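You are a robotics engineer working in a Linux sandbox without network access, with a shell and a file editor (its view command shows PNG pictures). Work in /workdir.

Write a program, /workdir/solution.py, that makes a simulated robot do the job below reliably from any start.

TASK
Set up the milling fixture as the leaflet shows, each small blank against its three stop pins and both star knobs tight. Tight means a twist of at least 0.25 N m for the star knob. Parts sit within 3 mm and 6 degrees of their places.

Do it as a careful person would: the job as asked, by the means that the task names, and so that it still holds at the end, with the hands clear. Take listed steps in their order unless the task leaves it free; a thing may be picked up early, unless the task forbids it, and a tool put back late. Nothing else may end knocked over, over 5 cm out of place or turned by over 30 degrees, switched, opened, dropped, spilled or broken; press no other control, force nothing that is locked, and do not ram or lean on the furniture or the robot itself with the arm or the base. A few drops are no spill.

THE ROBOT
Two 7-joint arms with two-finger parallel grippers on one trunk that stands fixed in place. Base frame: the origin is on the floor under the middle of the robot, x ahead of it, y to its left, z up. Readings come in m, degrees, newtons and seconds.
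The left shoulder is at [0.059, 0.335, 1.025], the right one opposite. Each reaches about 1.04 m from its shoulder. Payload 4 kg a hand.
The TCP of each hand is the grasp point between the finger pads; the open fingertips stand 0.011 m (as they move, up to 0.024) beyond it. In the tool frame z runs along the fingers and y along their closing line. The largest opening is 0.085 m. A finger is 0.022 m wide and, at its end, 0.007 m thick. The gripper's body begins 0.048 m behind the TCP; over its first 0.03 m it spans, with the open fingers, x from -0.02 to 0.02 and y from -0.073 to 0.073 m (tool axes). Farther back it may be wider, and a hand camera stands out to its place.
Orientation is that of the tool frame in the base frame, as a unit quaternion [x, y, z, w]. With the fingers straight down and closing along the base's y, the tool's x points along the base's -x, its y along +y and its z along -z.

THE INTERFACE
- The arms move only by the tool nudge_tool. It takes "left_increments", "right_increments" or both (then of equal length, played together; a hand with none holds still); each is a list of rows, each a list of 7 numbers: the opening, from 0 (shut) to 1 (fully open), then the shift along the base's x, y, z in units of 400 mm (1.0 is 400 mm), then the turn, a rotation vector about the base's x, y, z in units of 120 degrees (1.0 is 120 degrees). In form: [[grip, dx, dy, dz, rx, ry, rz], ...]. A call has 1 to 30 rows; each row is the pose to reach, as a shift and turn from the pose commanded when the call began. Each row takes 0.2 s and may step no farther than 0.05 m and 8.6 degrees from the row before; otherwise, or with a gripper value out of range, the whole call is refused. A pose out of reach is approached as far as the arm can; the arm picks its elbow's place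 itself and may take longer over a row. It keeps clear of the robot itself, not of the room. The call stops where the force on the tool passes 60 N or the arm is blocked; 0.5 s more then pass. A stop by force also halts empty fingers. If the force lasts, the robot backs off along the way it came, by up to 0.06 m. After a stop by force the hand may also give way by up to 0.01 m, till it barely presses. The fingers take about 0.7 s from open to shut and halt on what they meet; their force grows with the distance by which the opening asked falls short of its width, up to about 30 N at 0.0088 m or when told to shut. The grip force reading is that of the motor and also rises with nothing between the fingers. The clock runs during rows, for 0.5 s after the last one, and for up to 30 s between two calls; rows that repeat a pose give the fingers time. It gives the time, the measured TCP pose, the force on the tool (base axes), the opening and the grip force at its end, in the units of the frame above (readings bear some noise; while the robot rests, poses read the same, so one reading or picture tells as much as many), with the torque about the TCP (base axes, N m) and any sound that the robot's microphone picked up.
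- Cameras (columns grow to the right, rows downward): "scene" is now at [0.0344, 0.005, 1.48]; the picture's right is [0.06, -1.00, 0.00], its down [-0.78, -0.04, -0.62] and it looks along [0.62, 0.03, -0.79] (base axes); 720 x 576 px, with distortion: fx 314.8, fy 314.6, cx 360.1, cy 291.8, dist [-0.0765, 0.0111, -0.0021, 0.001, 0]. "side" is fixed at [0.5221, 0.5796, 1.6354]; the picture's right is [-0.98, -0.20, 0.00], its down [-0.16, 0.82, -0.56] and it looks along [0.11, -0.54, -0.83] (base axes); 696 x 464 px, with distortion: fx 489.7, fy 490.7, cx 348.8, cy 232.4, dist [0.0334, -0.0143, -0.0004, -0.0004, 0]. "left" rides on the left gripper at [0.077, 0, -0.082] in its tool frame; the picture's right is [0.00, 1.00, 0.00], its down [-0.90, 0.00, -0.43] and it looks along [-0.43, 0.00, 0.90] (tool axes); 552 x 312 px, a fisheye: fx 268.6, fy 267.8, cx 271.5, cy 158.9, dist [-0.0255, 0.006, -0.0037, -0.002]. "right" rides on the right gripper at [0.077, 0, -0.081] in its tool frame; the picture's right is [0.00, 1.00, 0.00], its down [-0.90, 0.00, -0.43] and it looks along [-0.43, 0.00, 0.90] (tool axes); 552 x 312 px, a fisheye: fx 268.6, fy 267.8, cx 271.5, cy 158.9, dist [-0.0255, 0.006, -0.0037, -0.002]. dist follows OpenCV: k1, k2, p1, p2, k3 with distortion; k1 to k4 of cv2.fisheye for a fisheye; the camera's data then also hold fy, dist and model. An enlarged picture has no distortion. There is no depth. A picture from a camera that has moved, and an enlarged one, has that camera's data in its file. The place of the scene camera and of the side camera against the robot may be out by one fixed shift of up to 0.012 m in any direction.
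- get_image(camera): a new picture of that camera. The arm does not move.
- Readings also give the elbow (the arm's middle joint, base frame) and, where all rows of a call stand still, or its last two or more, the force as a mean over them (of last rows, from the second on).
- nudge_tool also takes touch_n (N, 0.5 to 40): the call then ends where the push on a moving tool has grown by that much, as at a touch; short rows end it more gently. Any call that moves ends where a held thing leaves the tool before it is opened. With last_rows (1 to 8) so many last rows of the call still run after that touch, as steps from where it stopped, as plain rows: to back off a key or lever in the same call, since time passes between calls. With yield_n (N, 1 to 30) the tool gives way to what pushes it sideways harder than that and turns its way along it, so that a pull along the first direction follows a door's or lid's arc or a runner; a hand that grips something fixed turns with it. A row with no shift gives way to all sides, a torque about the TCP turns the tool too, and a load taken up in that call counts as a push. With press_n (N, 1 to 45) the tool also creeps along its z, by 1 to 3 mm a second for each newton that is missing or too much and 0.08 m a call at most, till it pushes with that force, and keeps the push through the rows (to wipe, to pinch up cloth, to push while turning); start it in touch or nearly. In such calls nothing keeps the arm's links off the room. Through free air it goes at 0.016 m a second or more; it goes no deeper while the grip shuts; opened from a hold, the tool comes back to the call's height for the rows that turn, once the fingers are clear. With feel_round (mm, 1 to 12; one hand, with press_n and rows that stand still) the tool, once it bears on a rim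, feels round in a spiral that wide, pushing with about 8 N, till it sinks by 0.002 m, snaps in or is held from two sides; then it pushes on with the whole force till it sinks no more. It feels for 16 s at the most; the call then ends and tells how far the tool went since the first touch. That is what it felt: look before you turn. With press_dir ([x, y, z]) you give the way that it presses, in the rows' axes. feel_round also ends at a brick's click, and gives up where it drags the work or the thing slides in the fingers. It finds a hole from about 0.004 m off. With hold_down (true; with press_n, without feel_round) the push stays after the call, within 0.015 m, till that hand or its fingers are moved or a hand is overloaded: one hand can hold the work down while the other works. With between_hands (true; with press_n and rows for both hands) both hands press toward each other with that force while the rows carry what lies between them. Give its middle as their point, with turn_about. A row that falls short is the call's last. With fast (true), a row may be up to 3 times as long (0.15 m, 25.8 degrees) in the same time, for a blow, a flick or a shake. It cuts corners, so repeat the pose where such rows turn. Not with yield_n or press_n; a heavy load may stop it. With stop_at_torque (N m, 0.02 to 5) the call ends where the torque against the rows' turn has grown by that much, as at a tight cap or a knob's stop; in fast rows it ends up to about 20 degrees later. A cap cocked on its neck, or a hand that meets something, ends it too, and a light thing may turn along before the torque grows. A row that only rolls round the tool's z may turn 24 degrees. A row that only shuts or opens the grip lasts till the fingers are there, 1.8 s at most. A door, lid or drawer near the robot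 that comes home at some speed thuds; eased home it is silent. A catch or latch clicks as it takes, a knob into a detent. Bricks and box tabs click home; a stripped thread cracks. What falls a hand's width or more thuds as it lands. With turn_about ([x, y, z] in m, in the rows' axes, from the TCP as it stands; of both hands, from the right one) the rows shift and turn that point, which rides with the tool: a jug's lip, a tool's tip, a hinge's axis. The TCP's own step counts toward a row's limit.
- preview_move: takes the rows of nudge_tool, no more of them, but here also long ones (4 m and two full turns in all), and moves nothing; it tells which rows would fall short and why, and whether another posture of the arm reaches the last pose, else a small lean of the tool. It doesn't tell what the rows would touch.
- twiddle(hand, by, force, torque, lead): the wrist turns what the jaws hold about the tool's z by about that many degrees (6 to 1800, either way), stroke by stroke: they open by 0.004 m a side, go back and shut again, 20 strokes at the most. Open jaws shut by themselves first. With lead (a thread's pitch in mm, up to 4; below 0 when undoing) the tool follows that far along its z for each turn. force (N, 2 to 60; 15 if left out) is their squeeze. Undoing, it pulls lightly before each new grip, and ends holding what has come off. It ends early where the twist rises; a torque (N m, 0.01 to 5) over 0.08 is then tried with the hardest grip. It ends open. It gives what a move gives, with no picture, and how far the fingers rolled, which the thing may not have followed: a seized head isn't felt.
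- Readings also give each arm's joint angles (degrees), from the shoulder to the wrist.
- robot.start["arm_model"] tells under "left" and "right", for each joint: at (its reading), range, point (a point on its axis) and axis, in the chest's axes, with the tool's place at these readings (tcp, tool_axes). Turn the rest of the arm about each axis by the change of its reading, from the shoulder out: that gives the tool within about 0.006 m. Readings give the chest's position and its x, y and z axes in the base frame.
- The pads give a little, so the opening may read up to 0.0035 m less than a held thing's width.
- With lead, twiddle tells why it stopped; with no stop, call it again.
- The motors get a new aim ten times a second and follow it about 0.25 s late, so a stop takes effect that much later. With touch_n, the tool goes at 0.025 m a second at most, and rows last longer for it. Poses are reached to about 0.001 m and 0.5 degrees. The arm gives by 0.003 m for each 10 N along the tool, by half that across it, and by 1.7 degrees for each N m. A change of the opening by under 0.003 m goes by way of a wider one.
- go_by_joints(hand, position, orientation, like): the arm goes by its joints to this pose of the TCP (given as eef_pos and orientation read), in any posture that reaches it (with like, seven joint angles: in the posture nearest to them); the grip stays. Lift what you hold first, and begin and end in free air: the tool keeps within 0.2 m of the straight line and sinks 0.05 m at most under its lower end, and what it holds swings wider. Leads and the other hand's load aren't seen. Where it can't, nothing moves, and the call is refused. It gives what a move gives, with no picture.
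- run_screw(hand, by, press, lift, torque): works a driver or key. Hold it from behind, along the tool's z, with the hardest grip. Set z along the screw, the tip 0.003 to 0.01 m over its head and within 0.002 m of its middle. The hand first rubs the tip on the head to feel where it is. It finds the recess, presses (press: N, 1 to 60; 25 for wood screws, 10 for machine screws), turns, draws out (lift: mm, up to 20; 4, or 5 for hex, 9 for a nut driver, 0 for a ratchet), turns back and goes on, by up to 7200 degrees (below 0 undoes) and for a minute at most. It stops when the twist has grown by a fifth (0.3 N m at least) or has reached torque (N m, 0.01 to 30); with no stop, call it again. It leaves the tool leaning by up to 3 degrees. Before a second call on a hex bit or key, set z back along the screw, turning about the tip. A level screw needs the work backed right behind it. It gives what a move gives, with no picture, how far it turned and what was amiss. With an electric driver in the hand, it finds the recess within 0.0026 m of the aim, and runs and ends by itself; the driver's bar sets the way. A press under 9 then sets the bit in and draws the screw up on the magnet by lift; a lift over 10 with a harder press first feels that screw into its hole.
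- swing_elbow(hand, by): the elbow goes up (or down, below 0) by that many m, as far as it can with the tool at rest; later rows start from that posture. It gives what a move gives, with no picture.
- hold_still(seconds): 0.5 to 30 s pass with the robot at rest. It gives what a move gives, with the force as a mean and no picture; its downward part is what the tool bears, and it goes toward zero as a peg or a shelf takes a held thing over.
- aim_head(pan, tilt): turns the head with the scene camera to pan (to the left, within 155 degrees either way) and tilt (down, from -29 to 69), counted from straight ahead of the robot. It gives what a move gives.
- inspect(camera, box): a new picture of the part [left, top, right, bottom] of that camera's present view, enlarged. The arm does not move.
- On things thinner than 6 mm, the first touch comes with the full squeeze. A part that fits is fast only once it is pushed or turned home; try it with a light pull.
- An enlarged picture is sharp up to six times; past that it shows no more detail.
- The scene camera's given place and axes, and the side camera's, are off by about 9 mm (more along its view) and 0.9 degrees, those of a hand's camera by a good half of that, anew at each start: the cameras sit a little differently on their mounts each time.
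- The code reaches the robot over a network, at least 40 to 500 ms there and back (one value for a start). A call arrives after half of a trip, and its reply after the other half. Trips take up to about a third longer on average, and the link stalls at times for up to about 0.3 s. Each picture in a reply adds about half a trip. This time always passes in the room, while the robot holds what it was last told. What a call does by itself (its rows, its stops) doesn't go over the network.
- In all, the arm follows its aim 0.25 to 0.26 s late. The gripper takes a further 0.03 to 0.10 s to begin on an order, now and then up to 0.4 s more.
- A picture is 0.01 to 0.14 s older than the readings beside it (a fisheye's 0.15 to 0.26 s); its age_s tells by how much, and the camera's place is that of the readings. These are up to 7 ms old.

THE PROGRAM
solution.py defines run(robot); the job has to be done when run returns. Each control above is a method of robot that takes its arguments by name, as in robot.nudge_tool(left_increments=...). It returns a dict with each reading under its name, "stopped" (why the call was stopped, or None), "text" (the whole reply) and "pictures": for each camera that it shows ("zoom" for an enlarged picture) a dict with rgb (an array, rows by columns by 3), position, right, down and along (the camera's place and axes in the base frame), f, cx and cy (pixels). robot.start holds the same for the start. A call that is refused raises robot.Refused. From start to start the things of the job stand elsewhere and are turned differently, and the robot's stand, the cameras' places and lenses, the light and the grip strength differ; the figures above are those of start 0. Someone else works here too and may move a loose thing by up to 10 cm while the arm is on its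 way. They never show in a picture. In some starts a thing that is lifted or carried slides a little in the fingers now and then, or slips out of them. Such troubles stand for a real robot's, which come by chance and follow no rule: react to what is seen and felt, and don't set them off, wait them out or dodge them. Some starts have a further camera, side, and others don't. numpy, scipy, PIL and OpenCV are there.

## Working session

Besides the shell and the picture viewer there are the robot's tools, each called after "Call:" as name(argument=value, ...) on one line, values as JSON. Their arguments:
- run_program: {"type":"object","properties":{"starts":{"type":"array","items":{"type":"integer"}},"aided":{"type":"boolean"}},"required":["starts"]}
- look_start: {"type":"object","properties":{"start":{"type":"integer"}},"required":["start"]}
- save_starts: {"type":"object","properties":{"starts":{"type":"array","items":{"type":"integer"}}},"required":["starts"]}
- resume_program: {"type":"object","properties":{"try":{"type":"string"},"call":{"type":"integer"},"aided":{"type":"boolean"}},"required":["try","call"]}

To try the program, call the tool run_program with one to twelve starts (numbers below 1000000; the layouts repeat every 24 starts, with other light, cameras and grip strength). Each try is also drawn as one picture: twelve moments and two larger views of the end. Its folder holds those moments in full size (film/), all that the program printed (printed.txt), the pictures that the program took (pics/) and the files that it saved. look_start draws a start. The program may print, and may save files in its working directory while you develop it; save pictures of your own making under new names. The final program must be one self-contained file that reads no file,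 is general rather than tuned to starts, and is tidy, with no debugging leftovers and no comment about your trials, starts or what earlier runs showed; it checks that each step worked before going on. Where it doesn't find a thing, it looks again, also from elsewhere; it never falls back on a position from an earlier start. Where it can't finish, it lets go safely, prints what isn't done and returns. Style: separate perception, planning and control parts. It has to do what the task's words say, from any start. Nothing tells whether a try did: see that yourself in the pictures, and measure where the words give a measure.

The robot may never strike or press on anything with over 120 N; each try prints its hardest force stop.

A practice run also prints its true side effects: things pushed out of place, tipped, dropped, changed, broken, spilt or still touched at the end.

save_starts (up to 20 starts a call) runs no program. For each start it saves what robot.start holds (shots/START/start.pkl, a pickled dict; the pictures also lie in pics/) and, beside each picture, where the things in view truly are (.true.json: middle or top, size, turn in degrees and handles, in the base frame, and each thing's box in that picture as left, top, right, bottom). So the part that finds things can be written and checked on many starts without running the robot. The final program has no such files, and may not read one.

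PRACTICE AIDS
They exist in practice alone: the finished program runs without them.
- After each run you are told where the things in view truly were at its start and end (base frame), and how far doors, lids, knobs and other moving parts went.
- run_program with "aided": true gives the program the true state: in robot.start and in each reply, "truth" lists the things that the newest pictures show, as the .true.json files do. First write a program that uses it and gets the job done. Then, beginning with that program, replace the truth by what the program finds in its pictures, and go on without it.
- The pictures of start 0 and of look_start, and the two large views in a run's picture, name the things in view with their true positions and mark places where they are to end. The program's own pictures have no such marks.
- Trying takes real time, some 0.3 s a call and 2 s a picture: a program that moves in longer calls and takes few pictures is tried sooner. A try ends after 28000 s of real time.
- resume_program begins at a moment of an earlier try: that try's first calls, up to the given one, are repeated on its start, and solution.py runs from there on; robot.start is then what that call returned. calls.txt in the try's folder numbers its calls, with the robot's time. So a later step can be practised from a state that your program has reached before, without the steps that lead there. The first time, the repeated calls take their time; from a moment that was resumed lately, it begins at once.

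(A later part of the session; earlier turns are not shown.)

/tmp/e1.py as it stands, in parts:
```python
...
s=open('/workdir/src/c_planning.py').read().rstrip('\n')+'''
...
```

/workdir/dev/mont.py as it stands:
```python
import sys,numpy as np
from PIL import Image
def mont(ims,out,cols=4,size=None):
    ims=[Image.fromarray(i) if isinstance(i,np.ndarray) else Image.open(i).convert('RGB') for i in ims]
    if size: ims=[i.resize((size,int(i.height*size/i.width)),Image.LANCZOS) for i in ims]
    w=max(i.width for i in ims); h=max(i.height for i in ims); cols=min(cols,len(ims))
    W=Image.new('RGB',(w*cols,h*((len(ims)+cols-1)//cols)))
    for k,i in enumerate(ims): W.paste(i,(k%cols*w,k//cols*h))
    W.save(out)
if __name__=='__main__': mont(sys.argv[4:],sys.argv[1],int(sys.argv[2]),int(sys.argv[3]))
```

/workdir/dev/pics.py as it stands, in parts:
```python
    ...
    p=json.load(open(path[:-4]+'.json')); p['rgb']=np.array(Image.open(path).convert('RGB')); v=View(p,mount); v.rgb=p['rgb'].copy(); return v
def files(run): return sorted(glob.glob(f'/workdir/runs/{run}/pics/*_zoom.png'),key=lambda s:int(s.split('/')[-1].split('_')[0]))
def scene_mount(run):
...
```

View /tmp/ends052.png

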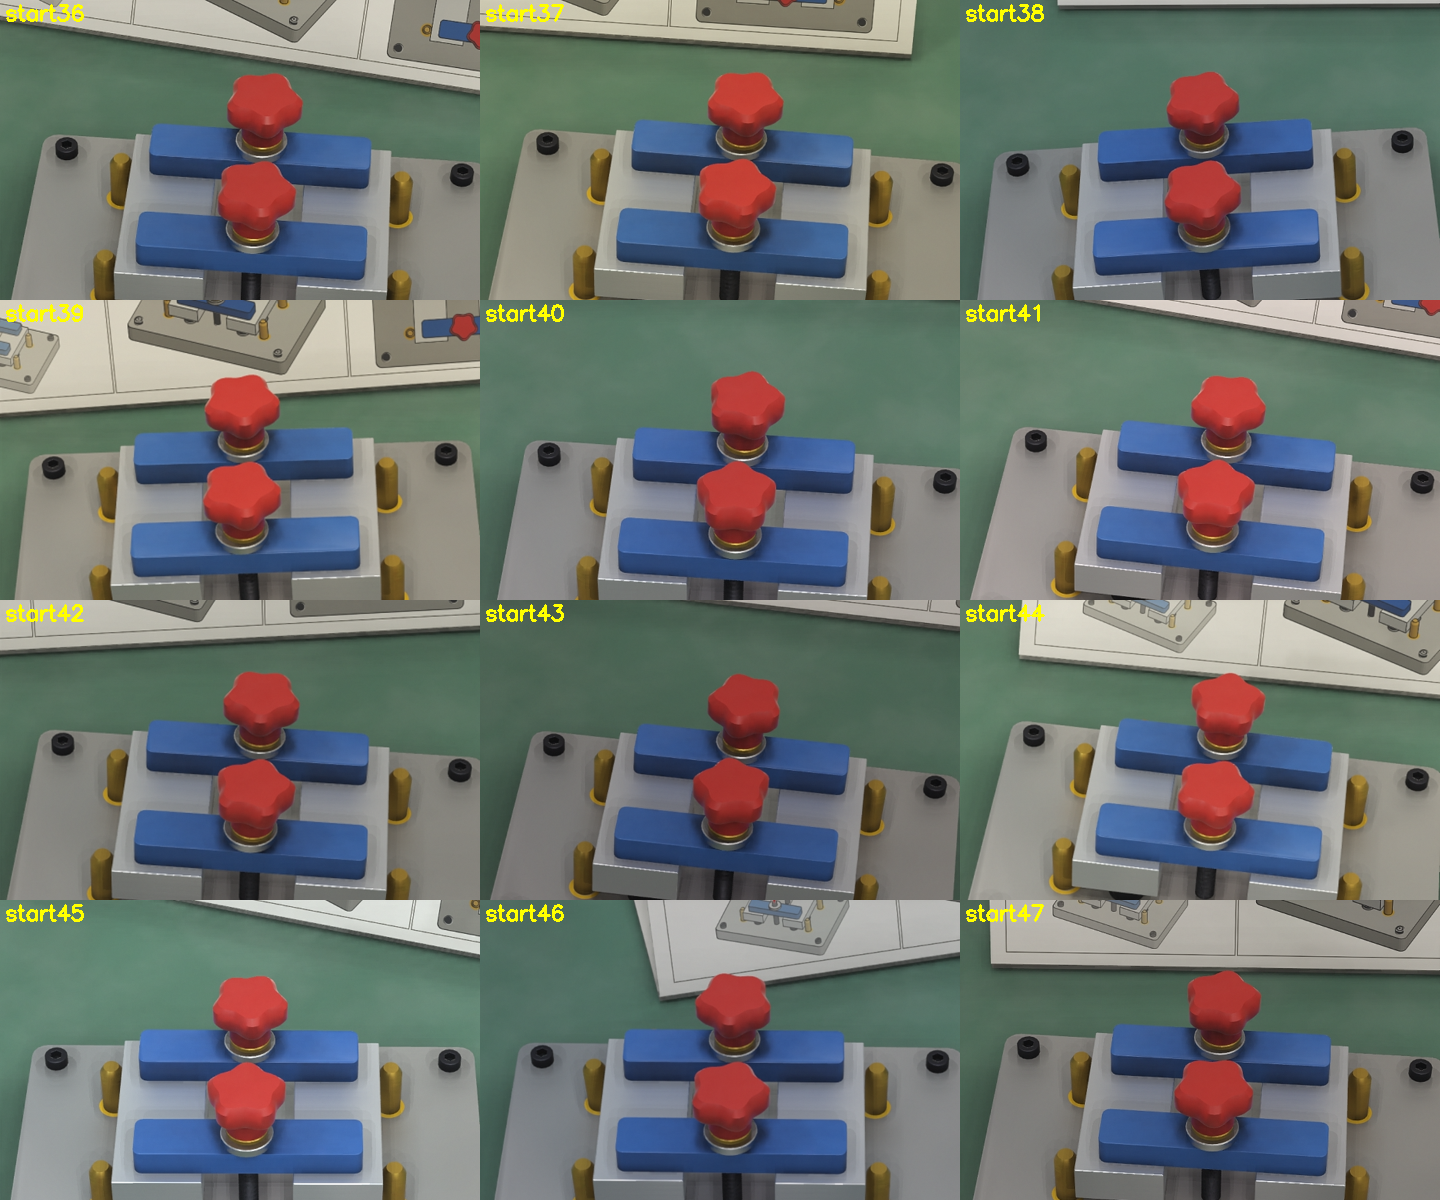

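Call:
run_program(starts=[192,193,194,195,196,197,198,199,200,201,202,203])

```text
start 192: the program ran to its end; ended at 1051 s after 568 calls; force stops 0; side effects: none; picture: runs/053_start192/film.png
truly, at the start (base frame, m): rest button middle [0.57, 0.342, 0.759], turned -76.0 degrees; rest button middle [0.581, 0.297, 0.759], turned -76.0 degrees; rest button middle [0.592, 0.253, 0.759], turned -76.0 degrees; rest button middle [0.614, 0.353, 0.759], turned -76.0 degrees; rest button middle [0.625, 0.308, 0.759], turned -76.0 degrees; rest button middle [0.636, 0.264, 0.759], turned -76.0 degrees; stop pin middle [0.548, -0.147, 0.767], turned -81.0 degrees; stop pin middle [0.555, -0.193, 0.767], turned -81.0 degrees; stop pin middle [0.563, -0.238, 0.767], turned -81.0 degrees; stop pin middle [0.594, -0.14, 0.767], turned -81.0 degrees; stop pin middle [0.601, -0.185, 0.767], turned -81.0 degrees; stop pin middle [0.608, -0.231, 0.767], turned -81.0 degrees; small blank middle [0.802, 0.229, 0.75], turned -87.0 degrees; bridge clamp middle [0.843, 0.314, 0.747], turned 28.0 degrees; thick washer middle [0.569, 0.07, 0.754], turned -105.0 degrees; small blank middle [0.742, -0.128, 0.75], turned -92.0 degrees
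truly, at the end (base frame, m): rest button middle [0.723, -0.014, 0.764], turned -61.0 degrees; rest button middle [0.755, 0.08, 0.764], turned -105.0 degrees; rest button middle [0.689, 0.08, 0.764], turned -74.0 degrees; rest button middle [0.689, 0.0, 0.765], turned -61.0 degrees; rest button middle [0.755, 0.0, 0.764], turned -61.0 degrees; rest button middle [0.723, 0.094, 0.764], turned -105.0 degrees; stop pin middle [0.781, -0.004, 0.773], turned -44.0 degrees; stop pin middle [0.689, -0.032, 0.773], turned -30.0 degrees; stop pin middle [0.689, 0.112, 0.773], turned -45.0 degrees; stop pin middle [0.759, 0.112, 0.773], turned -30.0 degrees; stop pin middle [0.759, -0.032, 0.773], turned -76.0 degrees; stop pin middle [0.781, 0.084, 0.773], turned -45.0 degrees; small blank middle [0.725, 0.084, 0.786], turned -90.0 degrees; bridge clamp middle [0.756, 0.04, 0.803], turned -90.0 degrees; thick washer middle [0.757, 0.04, 0.812], turned -120.0 degrees; small blank middle [0.725, -0.004, 0.786], turned -90.0 degrees
Trying again, as the small blank does not lie snug against its pins.
The fixture is set up.

start 193: the program ran to its end; ended at 1050 s after 592 calls; force stops 0; side effects: none; picture: runs/053_start193/film.png
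truly, at the start (base frame, m): rest button middle [0.583, 0.357, 0.759], turned -94.0 degrees; rest button middle [0.579, 0.311, 0.759], turned -94.0 degrees; rest button middle [0.576, 0.265, 0.759], turned -94.0 degrees; rest button middle [0.629, 0.353, 0.759], turned -94.0 degrees; rest button middle [0.625, 0.308, 0.759], turned -94.0 degrees; rest button middle [0.622, 0.262, 0.759], turned -94.0 degrees; stop pin middle [0.562, -0.176, 0.767], turned -80.0 degrees; stop pin middle [0.57, -0.221, 0.767], turned -80.0 degrees; stop pin middle [0.578, -0.267, 0.767], turned -80.0 degrees; stop pin middle [0.607, -0.168, 0.767], turned -80.0 degrees; stop pin middle [0.615, -0.213, 0.767], turned -80.0 degrees; stop pin middle [0.624, -0.259, 0.767], turned -80.0 degrees; small blank middle [0.726, 0.21, 0.75], turned -88.0 degrees; bridge clamp middle [0.753, 0.302, 0.747], turned 25.0 degrees; thick washer middle [0.568, 0.083, 0.754], turned -102.0 degrees; small blank middle [0.73, -0.174, 0.75], turned -96.0 degrees
truly, at the end (base frame, m): rest button middle [0.689, 0.08, 0.765], turned -105.0 degrees; rest button middle [0.723, -0.014, 0.764], turned -75.0 degrees; rest button middle [0.755, 0.08, 0.764], turned -121.0 degrees; rest button middle [0.723, 0.094, 0.764], turned -120.0 degrees; rest button middle [0.755, 0.0, 0.764], turned -75.0 degrees; rest button middle [0.689, 0.0, 0.765], turned -75.0 degrees; stop pin middle [0.689, -0.032, 0.773], turned -31.0 degrees; stop pin middle [0.689, 0.112, 0.773], turned -49.0 degrees; stop pin middle [0.759, -0.032, 0.773], turned -75.0 degrees; stop pin middle [0.759, 0.112, 0.773], turned -44.0 degrees; stop pin middle [0.782, 0.084, 0.773], turned -44.0 degrees; stop pin middle [0.782, -0.004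, 0.773], turned -59.0 degrees; small blank middle [0.726, 0.084, 0.786], turned -90.0 degrees; bridge clamp middle [0.756, 0.04, 0.803], turned -89.0 degrees; thick washer middle [0.757, 0.04, 0.812], turned -119.0 degrees; small blank middle [0.725, -0.004, 0.786], turned -90.0 degrees
Trying again, as the small blank does not lie snug against its pins.
The fixture is set up.

start 194: the program ran to its end; ended at 1086 s after 576 calls; force stops 0; side effects: none; picture: runs/053_start194/film.png
truly, at the start (base frame, m): rest button middle [0.577, 0.335, 0.759], turned -82.0 degrees; rest button middle [0.583, 0.29, 0.759], turned -82.0 degrees; rest button middle [0.59, 0.244, 0.759], turned -82.0 degrees; rest button middle [0.622, 0.342, 0.759], turned -82.0 degrees; rest button middle [0.629, 0.296, 0.759], turned -82.0 degrees; rest button middle [0.635, 0.251, 0.759], turned -82.0 degrees; stop pin middle [0.564, -0.178, 0.767], turned -76.0 degrees; stop pin middle [0.575, -0.223, 0.767], turned -76.0 degrees; stop pin middle [0.586, -0.268, 0.767], turned -76.0 degrees; stop pin middle [0.608, -0.167, 0.767], turned -76.0 degrees; stop pin middle [0.62, -0.212, 0.767], turned -76.0 degrees; stop pin middle [0.631, -0.256, 0.767], turned -76.0 degrees; small blank middle [0.772, 0.183, 0.75], turned -91.0 degrees; bridge clamp middle [0.766, 0.341, 0.747], turned 30.0 degrees; thick washer middle [0.553, 0.047, 0.754], turned -92.0 degrees; small blank middle [0.773, -0.157, 0.75], turned -105.0 degrees
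truly, at the end (base frame, m): rest button middle [0.723, 0.094, 0.764], turned -106.0 degrees; rest button middle [0.723, -0.014, 0.764], turned -61.0 degrees; rest button middle [0.755, 0.0, 0.764], turned -119.0 degrees; rest button middle [0.689, 0.08, 0.765], turned -92.0 degrees; rest button middle [0.755, 0.08, 0.764], turned -107.0 degrees; rest button middle [0.689, 0.0, 0.765], turned -62.0 degrees; stop pin middle [0.781, -0.004, 0.773], turned -60.0 degrees; stop pin middle [0.689, 0.113, 0.773], turned -44.0 degrees; stop pin middle [0.689, -0.033, 0.773], turned -39.0 degrees; stop pin middle [0.759, 0.112, 0.773], turned -45.0 degrees; stop pin middle [0.781, 0.084, 0.773], turned -54.0 degrees; stop pin middle [0.759, -0.032, 0.773], turned -75.0 degrees; small blank middle [0.726, -0.004, 0.786], turned -90.0 degrees; bridge clamp middle [0.756, 0.04, 0.803], turned -90.0 degrees; thick washer middle [0.757, 0.04, 0.812], turned -120.0 degrees; small blank middle [0.725, 0.084, 0.786], turned -90.0 degrees
The fixture is set up.

start 195: the program ran to its end; ended at 1305 s after 613 calls; force stops 0; side effects: none; picture: runs/053_start195/film.png
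truly, at the start (base frame, m): rest button middle [0.572, 0.35, 0.759], turned -78.0 degrees; rest button middle [0.581, 0.305, 0.759], turned -78.0 degrees; rest button middle [0.591, 0.26, 0.759], turned -78.0 degrees; rest button middle [0.617, 0.359, 0.759], turned -78.0 degrees; rest button middle [0.627, 0.314, 0.759], turned -78.0 degrees; rest button middle [0.636, 0.269, 0.759], turned -78.0 degrees; stop pin middle [0.545, -0.161, 0.767], turned -86.0 degrees; stop pin middle [0.549, -0.206, 0.767], turned -86.0 degrees; stop pin middle [0.552, -0.252, 0.767], turned -86.0 degrees; stop pin middle [0.591, -0.157, 0.767], turned -86.0 degrees; stop pin middle [0.594, -0.203, 0.767], turned -86.0 degrees; stop pin middle [0.598, -0.249, 0.767], turned -86.0 degrees; small blank middle [0.773, 0.219, 0.75], turned -108.0 degrees; bridge clamp middle [0.796, 0.354, 0.747], turned -11.0 degrees; thick washer middle [0.609, 0.07, 0.754], turned -97.0 degrees; small blank middle [0.798, -0.132, 0.75], turned -99.0 degrees
truly, at the end (base frame, m): rest button middle [0.723, 0.094, 0.764], turned -105.0 degrees; rest button middle [0.755, 0.0, 0.764], turned -61.0 degrees; rest button middle [0.755, 0.08, 0.764], turned -105.0 degrees; rest button middle [0.689, 0.08, 0.764], turned -91.0 degrees; rest button middle [0.723, -0.014, 0.764], turned -60.0 degrees; rest button middle [0.689, 0.0, 0.764], turned -61.0 degrees; stop pin middle [0.781, 0.084, 0.773], turned -58.0 degrees; stop pin middle [0.689, 0.112, 0.773], turned -59.0 degrees; stop pin middle [0.689, -0.033, 0.773], turned -31.0 degrees; stop pin middle [0.759, 0.113, 0.773], turned -61.0 degrees; stop pin middle [0.759, -0.033, 0.773], turned -90.0 degrees; stop pin middle [0.781, -0.004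, 0.773], turned -59.0 degrees; small blank middle [0.726, 0.085, 0.786], turned -90.0 degrees; bridge clamp middle [0.756, 0.039, 0.803], turned -90.0 degrees; thick washer middle [0.757, 0.04, 0.812], turned -120.0 degrees; small blank middle [0.725, -0.005, 0.786], turned -90.0 degrees
The fixture is set up.

start 196: the program ran to its end; ended at 1277 s after 690 calls; force stops 0; side effects: none; picture: runs/053_start196/film.png
truly, at the start (base frame, m): rest button middle [0.583, 0.341, 0.759], turned -105.0 degrees; rest button middle [0.571, 0.297, 0.759], turned -105.0 degrees; rest button middle [0.559, 0.253, 0.759], turned -105.0 degrees; rest button middle [0.628, 0.329, 0.759], turned -105.0 degrees; rest button middle [0.616, 0.285, 0.759], turned -105.0 degrees; rest button middle [0.603, 0.241, 0.759], turned -105.0 degrees; stop pin middle [0.561, -0.156, 0.767], turned -93.0 degrees; stop pin middle [0.558, -0.202, 0.767], turned -93.0 degrees; stop pin middle [0.556, -0.248, 0.767], turned -93.0 degrees; stop pin middle [0.607, -0.158, 0.767], turned -93.0 degrees; stop pin middle [0.604, -0.204, 0.767], turned -93.0 degrees; stop pin middle [0.602, -0.25, 0.767], turned -93.0 degrees; small blank middle [0.738, 0.227, 0.75], turned -111.0 degrees; bridge clamp middle [0.822, 0.307, 0.747], turned 13.0 degrees; thick washer middle [0.546, 0.075, 0.754], turned -92.0 degrees; small blank middle [0.772, -0.156, 0.75], turned -100.0 degrees
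truly, at the end (base frame, m): rest button middle [0.689, 0.0, 0.764], turned -90.0 degrees; rest button middle [0.755, 0.08, 0.764], turned -135.0 degrees; rest button middle [0.689, 0.08, 0.764], turned -105.0 degrees; rest button middle [0.723, -0.014, 0.764], turned -90.0 degrees; rest button middle [0.723, 0.094, 0.764], turned -133.0 degrees; rest button middle [0.755, 0.0, 0.764], turned 152.0 degrees; stop pin middle [0.759, 0.113, 0.773], turned -59.0 degrees; stop pin middle [0.689, -0.033, 0.773], turned -45.0 degrees; stop pin middle [0.689, 0.113, 0.773], turned -59.0 degrees; stop pin middle [0.782, -0.004, 0.773], turned -59.0 degrees; stop pin middle [0.781, 0.084, 0.773], turned -59.0 degrees; stop pin middle [0.759, -0.032, 0.773], turned -89.0 degrees; small blank middle [0.725, 0.085, 0.786], turned -90.0 degrees; bridge clamp middle [0.756, 0.04, 0.803], turned -90.0 degrees; thick washer middle [0.757, 0.04, 0.812], turned -122.0 degrees; small blank middle [0.726, -0.004, 0.786], turned -90.0 degrees
Trying again, as a rest button slipped out of the fingers.
Trying again, as a rest button slipped out of the fingers.
Trying again, as a bridge clamp slipped out of the fingers.
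The fixture is set up.

start 197: the program ran to its end; ended at 1162 s after 652 calls; force stops 0; side effects: none; picture: runs/053_start197/film.png
truly, at the start (base frame, m): rest button middle [0.583, 0.333, 0.759], turned -103.0 degrees; rest button middle [0.573, 0.288, 0.759], turned -103.0 degrees; rest button middle [0.563, 0.244, 0.759], turned -103.0 degrees; rest button middle [0.628, 0.323, 0.759], turned -103.0 degrees; rest button middle [0.618, 0.278, 0.759], turned -103.0 degrees; rest button middle [0.608, 0.234, 0.759], turned -103.0 degrees; stop pin middle [0.643, -0.128, 0.767], turned -92.0 degrees; stop pin middle [0.642, -0.174, 0.767], turned -92.0 degrees; stop pin middle [0.64, -0.22, 0.767], turned -92.0 degrees; stop pin middle [0.689, -0.13, 0.767], turned -92.0 degrees; stop pin middle [0.688, -0.176, 0.767], turned -92.0 degrees; stop pin middle [0.686, -0.222, 0.767], turned -92.0 degrees; small blank middle [0.862, 0.225, 0.75], turned -119.0 degrees; bridge clamp middle [0.721, 0.282, 0.747], turned 35.0 degrees; thick washer middle [0.57, 0.054, 0.754], turned -69.0 degrees; small blank middle [0.859, -0.148, 0.75], turned -118.0 degrees
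truly, at the end (base frame, m): rest button middle [0.723, -0.014, 0.764], turned -90.0 degrees; rest button middle [0.689, 0.08, 0.764], turned -117.0 degrees; rest button middle [0.689, 0.0, 0.765], turned -75.0 degrees; rest button middle [0.755, 0.08, 0.764], turned -133.0 degrees; rest button middle [0.723, 0.094, 0.764], turned -120.0 degrees; rest button middle [0.755, 0.0, 0.764], turned -136.0 degrees; stop pin middle [0.781, 0.084, 0.773], turned -57.0 degrees; stop pin middle [0.759, -0.033, 0.773], turned -88.0 degrees; stop pin middle [0.782, -0.004, 0.773], turned -77.0 degrees; stop pin middle [0.759, 0.113, 0.773], turned -46.0 degrees; stop pin middle [0.689, 0.112, 0.773], turned -58.0 degrees; stop pin middle [0.689, -0.033, 0.773], turned -45.0 degrees; small blank middle [0.725, 0.085, 0.786], turned -90.0 degrees; bridge clamp middle [0.756, 0.04, 0.803], turned -90.0 degrees; thick washer middle [0.693, 0.041, 0.812], turned -60.0 degrees; small blank middle [0.726, -0.005, 0.786], turned -90.0 degrees
Trying again, as the bridge clamp is not where it should be.
The fixture is set up.

start 198: the program ran to its end; ended at 1243 s after 637 calls; force stops 0; side effects: none; picture: runs/053_start198/film.png
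truly, at the start (base frame, m): rest button middle [0.611, 0.323, 0.759], turned -101.0 degrees; rest button middle [0.602, 0.278, 0.759], turned -101.0 degrees; rest button middle [0.593, 0.233, 0.759], turned -101.0 degrees; rest button middle [0.656, 0.314, 0.759], turned -101.0 degrees; rest button middle [0.647, 0.269, 0.759], turned -101.0 degrees; rest button middle [0.639, 0.224, 0.759], turned -101.0 degrees; stop pin middle [0.54, -0.139, 0.767], turned -88.0 degrees; stop pin middle [0.542, -0.185, 0.767], turned -88.0 degrees; stop pin middle [0.543, -0.231, 0.767], turned -88.0 degrees; stop pin middle [0.586, -0.138, 0.767], turned -88.0 degrees; stop pin middle [0.587, -0.184, 0.767], turned -88.0 degrees; stop pin middle [0.589, -0.23, 0.767], turned -88.0 degrees; small blank middle [0.794, 0.184, 0.75], turned -98.0 degrees; bridge clamp middle [0.853, 0.286, 0.747], turned 32.0 degrees; thick washer middle [0.585, 0.047, 0.754], turned -104.0 degrees; small blank middle [0.702, -0.149, 0.75], turned -110.0 degrees
truly, at the end (base frame, m): rest button middle [0.723, 0.094, 0.764], turned -134.0 degrees; rest button middle [0.755, 0.08, 0.764], turned -120.0 degrees; rest button middle [0.723, -0.014, 0.764], turned -136.0 degrees; rest button middle [0.689, 0.08, 0.765], turned -124.0 degrees; rest button middle [0.689, 0.0, 0.765], turned -75.0 degrees; rest button middle [0.755, 0.0, 0.764], turned -136.0 degrees; stop pin middle [0.759, 0.113, 0.773], turned -46.0 degrees; stop pin middle [0.781, 0.084, 0.773], turned -59.0 degrees; stop pin middle [0.759, -0.032, 0.773], turned -87.0 degrees; stop pin middle [0.782, -0.004, 0.773], turned -58.0 degrees; stop pin middle [0.689, 0.113, 0.773], turned -57.0 degrees; stop pin middle [0.689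, -0.032, 0.773], turned -44.0 degrees; small blank middle [0.726, -0.004, 0.786], turned -90.0 degrees; bridge clamp middle [0.693, 0.039, 0.803], turned -90.0 degrees; thick washer middle [0.757, 0.04, 0.812], turned -120.0 degrees; small blank middle [0.725, 0.085, 0.786], turned -90.0 degrees
Trying again, as the small blank does not lie snug against its pins.
The fixture is set up.

start 199: the program ran to its end; ended at 1148 s after 549 calls; force stops 0; side effects: none; picture: runs/053_start199/film.png
truly, at the start (base frame, m): rest button middle [0.642, 0.379, 0.759], turned -93.0 degrees; rest button middle [0.639, 0.333, 0.759], turned -93.0 degrees; rest button middle [0.637, 0.288, 0.759], turned -93.0 degrees; rest button middle [0.688, 0.377, 0.759], turned -93.0 degrees; rest button middle [0.685, 0.331, 0.759], turned -93.0 degrees; rest button middle [0.683, 0.285, 0.759], turned -93.0 degrees; stop pin middle [0.581, -0.16, 0.767], turned -99.0 degrees; stop pin middle [0.574, -0.205, 0.767], turned -99.0 degrees; stop pin middle [0.566, -0.251, 0.767], turned -99.0 degrees; stop pin middle [0.626, -0.167, 0.767], turned -99.0 degrees; stop pin middle [0.619, -0.213, 0.767], turned -99.0 degrees; stop pin middle [0.612, -0.258, 0.767], turned -99.0 degrees; small blank middle [0.888, 0.214, 0.75], turned -126.0 degrees; bridge clamp middle [0.855, 0.343, 0.747], turned -14.0 degrees; thick washer middle [0.595, 0.059, 0.754], turned -121.0 degrees; small blank middle [0.719, -0.162, 0.75], turned -87.0 degrees
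truly, at the end (base frame, m): rest button middle [0.723, 0.094, 0.764], turned -135.0 degrees; rest button middle [0.755, 0.08, 0.764], turned -121.0 degrees; rest button middle [0.723, -0.014, 0.764], turned -75.0 degrees; rest button middle [0.689, 0.08, 0.765], turned -105.0 degrees; rest button middle [0.689, 0.0, 0.765], turned -76.0 degrees; rest button middle [0.755, 0.0, 0.764], turned -74.0 degrees; stop pin middle [0.759, 0.113, 0.773], turned -61.0 degrees; stop pin middle [0.689, -0.032, 0.773], turned -61.0 degrees; stop pin middle [0.689, 0.112, 0.773], turned -60.0 degrees; stop pin middle [0.782, -0.004, 0.773], turned -76.0 degrees; stop pin middle [0.759, -0.032, 0.773], turned -89.0 degrees; stop pin middle [0.781, 0.084, 0.773], turned -60.0 degrees; small blank middle [0.726, -0.004, 0.786], turned -90.0 degrees; bridge clamp middle [0.757, 0.041, 0.803], turned -89.0 degrees; thick washer middle [0.693, 0.04, 0.812], turned -120.0 degrees; small blank middle [0.726, 0.084, 0.786], turned -90.0 degrees
The fixture is set up.

start 200: the program ran to its end; ended at 1135 s after 586 calls; force stops 0; side effects: none; picture: runs/053_start200/film.png
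truly, at the start (base frame, m): rest button middle [0.592, 0.301, 0.759], turned -74.0 degrees; rest button middle [0.605, 0.256, 0.759], turned -74.0 degrees; rest button middle [0.618, 0.212, 0.759], turned -74.0 degrees; rest button middle [0.637, 0.313, 0.759], turned -74.0 degrees; rest button middle [0.649, 0.269, 0.759], turned -74.0 degrees; rest button middle [0.662, 0.225, 0.759], turned -74.0 degrees; stop pin middle [0.565, -0.168, 0.767], turned -74.0 degrees; stop pin middle [0.578, -0.212, 0.767], turned -74.0 degrees; stop pin middle [0.591, -0.256, 0.767], turned -74.0 degrees; stop pin middle [0.609, -0.155, 0.767], turned -74.0 degrees; stop pin middle [0.622, -0.199, 0.767], turned -74.0 degrees; stop pin middle [0.636, -0.243, 0.767], turned -74.0 degrees; small blank middle [0.762, 0.237, 0.75], turned -92.0 degrees; bridge clamp middle [0.76, 0.34, 0.747], turned -31.0 degrees; thick washer middle [0.57, 0.044, 0.754], turned -90.0 degrees; small blank middle [0.787, -0.151, 0.75], turned -110.0 degrees
truly, at the end (base frame, m): rest button middle [0.755, 0.08, 0.764], turned -106.0 degrees; rest button middle [0.723, 0.094, 0.764], turned -90.0 degrees; rest button middle [0.755, 0.0, 0.764], turned -105.0 degrees; rest button middle [0.689, 0.0, 0.764], turned -61.0 degrees; rest button middle [0.689, 0.08, 0.764], turned -91.0 degrees; rest button middle [0.723, -0.014, 0.764], turned -105.0 degrees; stop pin middle [0.759, 0.112, 0.773], turned -44.0 degrees; stop pin middle [0.782, -0.004, 0.773], turned -59.0 degrees; stop pin middle [0.759, -0.032, 0.773], turned -56.0 degrees; stop pin middle [0.781, 0.084, 0.773], turned -45.0 degrees; stop pin middle [0.689, 0.112, 0.773], turned -45.0 degrees; stop pin middle [0.689, -0.032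, 0.773], turned -15.0 degrees; small blank middle [0.725, 0.084, 0.786], turned -90.0 degrees; bridge clamp middle [0.757, 0.041, 0.803], turned -90.0 degrees; thick washer middle [0.757, 0.04, 0.812], turned -120.0 degrees; small blank middle [0.726, -0.004, 0.786], turned -90.0 degrees
Trying again, as the bridge clamp is not where it should be.
The fixture is set up.

start 201: the program ran to its end; ended at 1237 s after 582 calls; force stops 0; side effects: none; picture: runs/053_start201/film.png
truly, at the start (base frame, m): rest button middle [0.554, 0.316, 0.759], turned -86.0 degrees; rest button middle [0.557, 0.27, 0.759], turned -86.0 degrees; rest button middle [0.56, 0.224, 0.759], turned -86.0 degrees; rest button middle [0.6, 0.319, 0.759], turned -86.0 degrees; rest button middle [0.603, 0.273, 0.759], turned -86.0 degrees; rest button middle [0.606, 0.228, 0.759], turned -86.0 degrees; stop pin middle [0.602, -0.202, 0.767], turned -66.0 degrees; stop pin middle [0.62, -0.244, 0.767], turned -66.0 degrees; stop pin middle [0.639, -0.287, 0.767], turned -66.0 degrees; stop pin middle [0.644, -0.184, 0.767], turned -66.0 degrees; stop pin middle [0.663, -0.226, 0.767], turned -66.0 degrees; stop pin middle [0.681, -0.268, 0.767], turned -66.0 degrees; small blank middle [0.754, 0.222, 0.75], turned -115.0 degrees; bridge clamp middle [0.715, 0.347, 0.747], turned 2.0 degrees; thick washer middle [0.609, 0.057, 0.754], turned -81.0 degrees; small blank middle [0.842, -0.167, 0.75], turned -98.0 degrees
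truly, at the end (base frame, m): rest button middle [0.689, 0.08, 0.764], turned -108.0 degrees; rest button middle [0.689, 0.0, 0.764], turned -60.0 degrees; rest button middle [0.755, 0.0, 0.764], turned -120.0 degrees; rest button middle [0.723, 0.094, 0.764], turned -121.0 degrees; rest button middle [0.755, 0.08, 0.764], turned -105.0 degrees; rest button middle [0.723, -0.014, 0.764], turned -120.0 degrees; stop pin middle [0.689, -0.032, 0.773], turned -16.0 degrees; stop pin middle [0.781, 0.084, 0.773], turned -31.0 degrees; stop pin middle [0.759, -0.032, 0.773], turned -60.0 degrees; stop pin middle [0.759, 0.113, 0.773], turned -21.0 degrees; stop pin middle [0.689, 0.112, 0.773], turned -31.0 degrees; stop pin middle [0.782, -0.004, 0.773], turned -46.0 degrees; small blank middle [0.726, 0.085, 0.786], turned -90.0 degrees; bridge clamp middle [0.757, 0.041, 0.803], turned -90.0 degrees; thick washer middle [0.693, 0.04, 0.812], turned -120.0 degrees; small blank middle [0.726, -0.004, 0.786], turned -90.0 degrees
Trying again, as a bridge clamp slipped out of the fingers.
The fixture is set up.

start 202: the program ran to its end; ended at 1112 s after 593 calls; force stops 0; side effects: none; picture: runs/053_start202/film.png
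truly, at the start (base frame, m): rest button middle [0.598, 0.349, 0.759], turned -115.0 degrees; rest button middle [0.578, 0.307, 0.759], turned -115.0 degrees; rest button middle [0.558, 0.266, 0.759], turned -115.0 degrees; rest button middle [0.639, 0.329, 0.759], turned -115.0 degrees; rest button middle [0.62, 0.287, 0.759], turned -115.0 degrees; rest button middle [0.6, 0.246, 0.759], turned -115.0 degrees; stop pin middle [0.577, -0.188, 0.767], turned -82.0 degrees; stop pin middle [0.583, -0.233, 0.767], turned -82.0 degrees; stop pin middle [0.589, -0.279, 0.767], turned -82.0 degrees; stop pin middle [0.622, -0.182, 0.767], turned -82.0 degrees; stop pin middle [0.629, -0.227, 0.767], turned -82.0 degrees; stop pin middle [0.635, -0.273, 0.767], turned -82.0 degrees; small blank middle [0.778, 0.249, 0.75], turned -100.0 degrees; bridge clamp middle [0.791, 0.354, 0.747], turned 24.0 degrees; thick washer middle [0.619, 0.056, 0.754], turned -88.0 degrees; small blank middle [0.766, -0.124, 0.75], turned -119.0 degrees
truly, at the end (base frame, m): rest button middle [0.689, 0.0, 0.764], turned -105.0 degrees; rest button middle [0.689, 0.08, 0.764], turned -119.0 degrees; rest button middle [0.723, -0.014, 0.764], turned -90.0 degrees; rest button middle [0.755, 0.08, 0.764], turned -150.0 degrees; rest button middle [0.723, 0.094, 0.764], turned -135.0 degrees; rest button middle [0.755, 0.0, 0.764], turned -90.0 degrees; stop pin middle [0.689, -0.032, 0.773], turned -44.0 degrees; stop pin middle [0.759, -0.032, 0.773], turned -75.0 degrees; stop pin middle [0.689, 0.112, 0.773], turned -34.0 degrees; stop pin middle [0.759, 0.113, 0.773], turned -43.0 degrees; stop pin middle [0.781, -0.004, 0.773], turned -60.0 degrees; stop pin middle [0.781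, 0.084, 0.773], turned -45.0 degrees; small blank middle [0.726, 0.085, 0.786], turned -89.0 degrees; bridge clamp middle [0.757, 0.04, 0.803], turned -90.0 degrees; thick washer middle [0.757, 0.041, 0.812], turned -119.0 degrees; small blank middle [0.726, -0.004, 0.786], turned -90.0 degrees
The fixture is set up.

start 203: the program ran to its end; ended at 1225 s after 607 calls; force stops 0; side effects: none; picture: runs/053_start203/film.png
truly, at the start (base frame, m): rest button middle [0.556, 0.334, 0.759], turned -81.0 degrees; rest button middle [0.562, 0.288, 0.759], turned -81.0 degrees; rest button middle [0.569, 0.243, 0.759], turned -81.0 degrees; rest button middle [0.601, 0.34, 0.759], turned -81.0 degrees; rest button middle [0.608, 0.295, 0.759], turned -81.0 degrees; rest button middle [0.615, 0.249, 0.759], turned -81.0 degrees; stop pin middle [0.597, -0.183, 0.767], turned -63.0 degrees; stop pin middle [0.618, -0.224, 0.767], turned -63.0 degrees; stop pin middle [0.639, -0.265, 0.767], turned -63.0 degrees; stop pin middle [0.638, -0.162, 0.767], turned -63.0 degrees; stop pin middle [0.659, -0.203, 0.767], turned -63.0 degrees; stop pin middle [0.68, -0.244, 0.767], turned -63.0 degrees; small blank middle [0.729, 0.21, 0.75], turned -95.0 degrees; bridge clamp middle [0.725, 0.294, 0.747], turned 3.0 degrees; thick washer middle [0.543, 0.074, 0.754], turned -91.0 degrees; small blank middle [0.825, -0.162, 0.75], turned -90.0 degrees
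truly, at the end (base frame, m): rest button middle [0.723, 0.094, 0.764], turned -123.0 degrees; rest button middle [0.723, -0.014, 0.764], turned -60.0 degrees; rest button middle [0.755, 0.0, 0.764], turned -119.0 degrees; rest button middle [0.689, 0.08, 0.765], turned -91.0 degrees; rest button middle [0.755, 0.08, 0.764], turned -106.0 degrees; rest button middle [0.689, 0.0, 0.765], turned -60.0 degrees; stop pin middle [0.782, -0.004, 0.773], turned -47.0 degrees; stop pin middle [0.689, 0.112, 0.773], turned -32.0 degrees; stop pin middle [0.689, -0.032, 0.773], turned -115.0 degrees; stop pin middle [0.759, 0.112, 0.773], turned -31.0 degrees; stop pin middle [0.782, 0.084, 0.773], turned -34.0 degrees; stop pin middle [0.759, -0.032, 0.773], turned -60.0 degrees; small blank middle [0.726, 0.084, 0.786], turned -90.0 degrees; bridge clamp middle [0.757, 0.041, 0.803], turned -90.0 degrees; thick washer middle [0.757, 0.04, 0.812], turned -120.0 degrees; small blank middle [0.726, -0.004, 0.786], turned -90.0 degrees
Trying again, as a rest button slipped out of the fingers.
Trying again, as a stop pin slipped out of the fingers.
The fixture is set up.
```

```bash
cd /workdir; awk '{print $3}' runs/052_start38/calls.txt | uniq -c | awk '{printf "%s%s ", substr($2,1,1), $1}' | fold -w 200; echo; ls runs/052_start38/pics | grep -c png; ls runs/052_start38/pics | grep png | sed 's/.*_//' | sort | uniq -c; ls runs/052_start38/pics | grep zoom.png | tr '\n' ' ' | sed 's/_zoom.png//g'
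```

```text
s711 
102
      1 left.png
      1 right.png
      1 scene.png
      1 side.png
     98 zoom.png
007 008 010 013 015 018 020 023 028 031 033 036 038 041 045 046 049 068 089 104 117 132 141 142 143 145 147 150 152 171 172 173 176 191 206 223 247 248 249 251 253 255 257 280 281 282 284 286 288 291 312 313 314 316 332 346 357 358 359 362 369 373 379 383 386 389 399 407 411 414 417 419 420 421 423 443 444 445 447 454 455 456 458 470 471 472 474 484 491 499 506 507 508 510 637 770 771 772 
```

```bash
cd /workdir; python3 - <<'E'
import cv2,glob,numpy as np
for run in ('053',):
    ims=[]
    for d in sorted(glob.glob(f'/workdir/runs/{run}_start*')):
        p=sorted(glob.glob(d+'/pics/*.png'),key=lambda s:int(s.split('/')[-1].split('_')[0]))[-1]
        im=cv2.imread(p); im=cv2.resize(im,(440,int(440*im.shape[0]/im.shape[1]))); o=np.zeros((280,440,3),'u1'); im=im[40:320]; o[:im.shape[0]]=im
        cv2.putText(o,d.split('_')[-1],(5,20),0,0.7,(0,255,255),2); ims.append(o)
    cv2.imwrite(f'/tmp/ends{run}.png',np.vstack([np.hstack(ims[i:i+3]) for i in range(0,12,3)]))
E
cd runs/052_start38/pics; python3 /workdir/dev/mont.py /tmp/p38.png 4 340 223_zoom.png 247_zoom.png 249_zoom.png 253_zoom.png 280_zoom.png 282_zoom.png 286_zoom.png 314_zoom.png
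```

```text
(no output)
```

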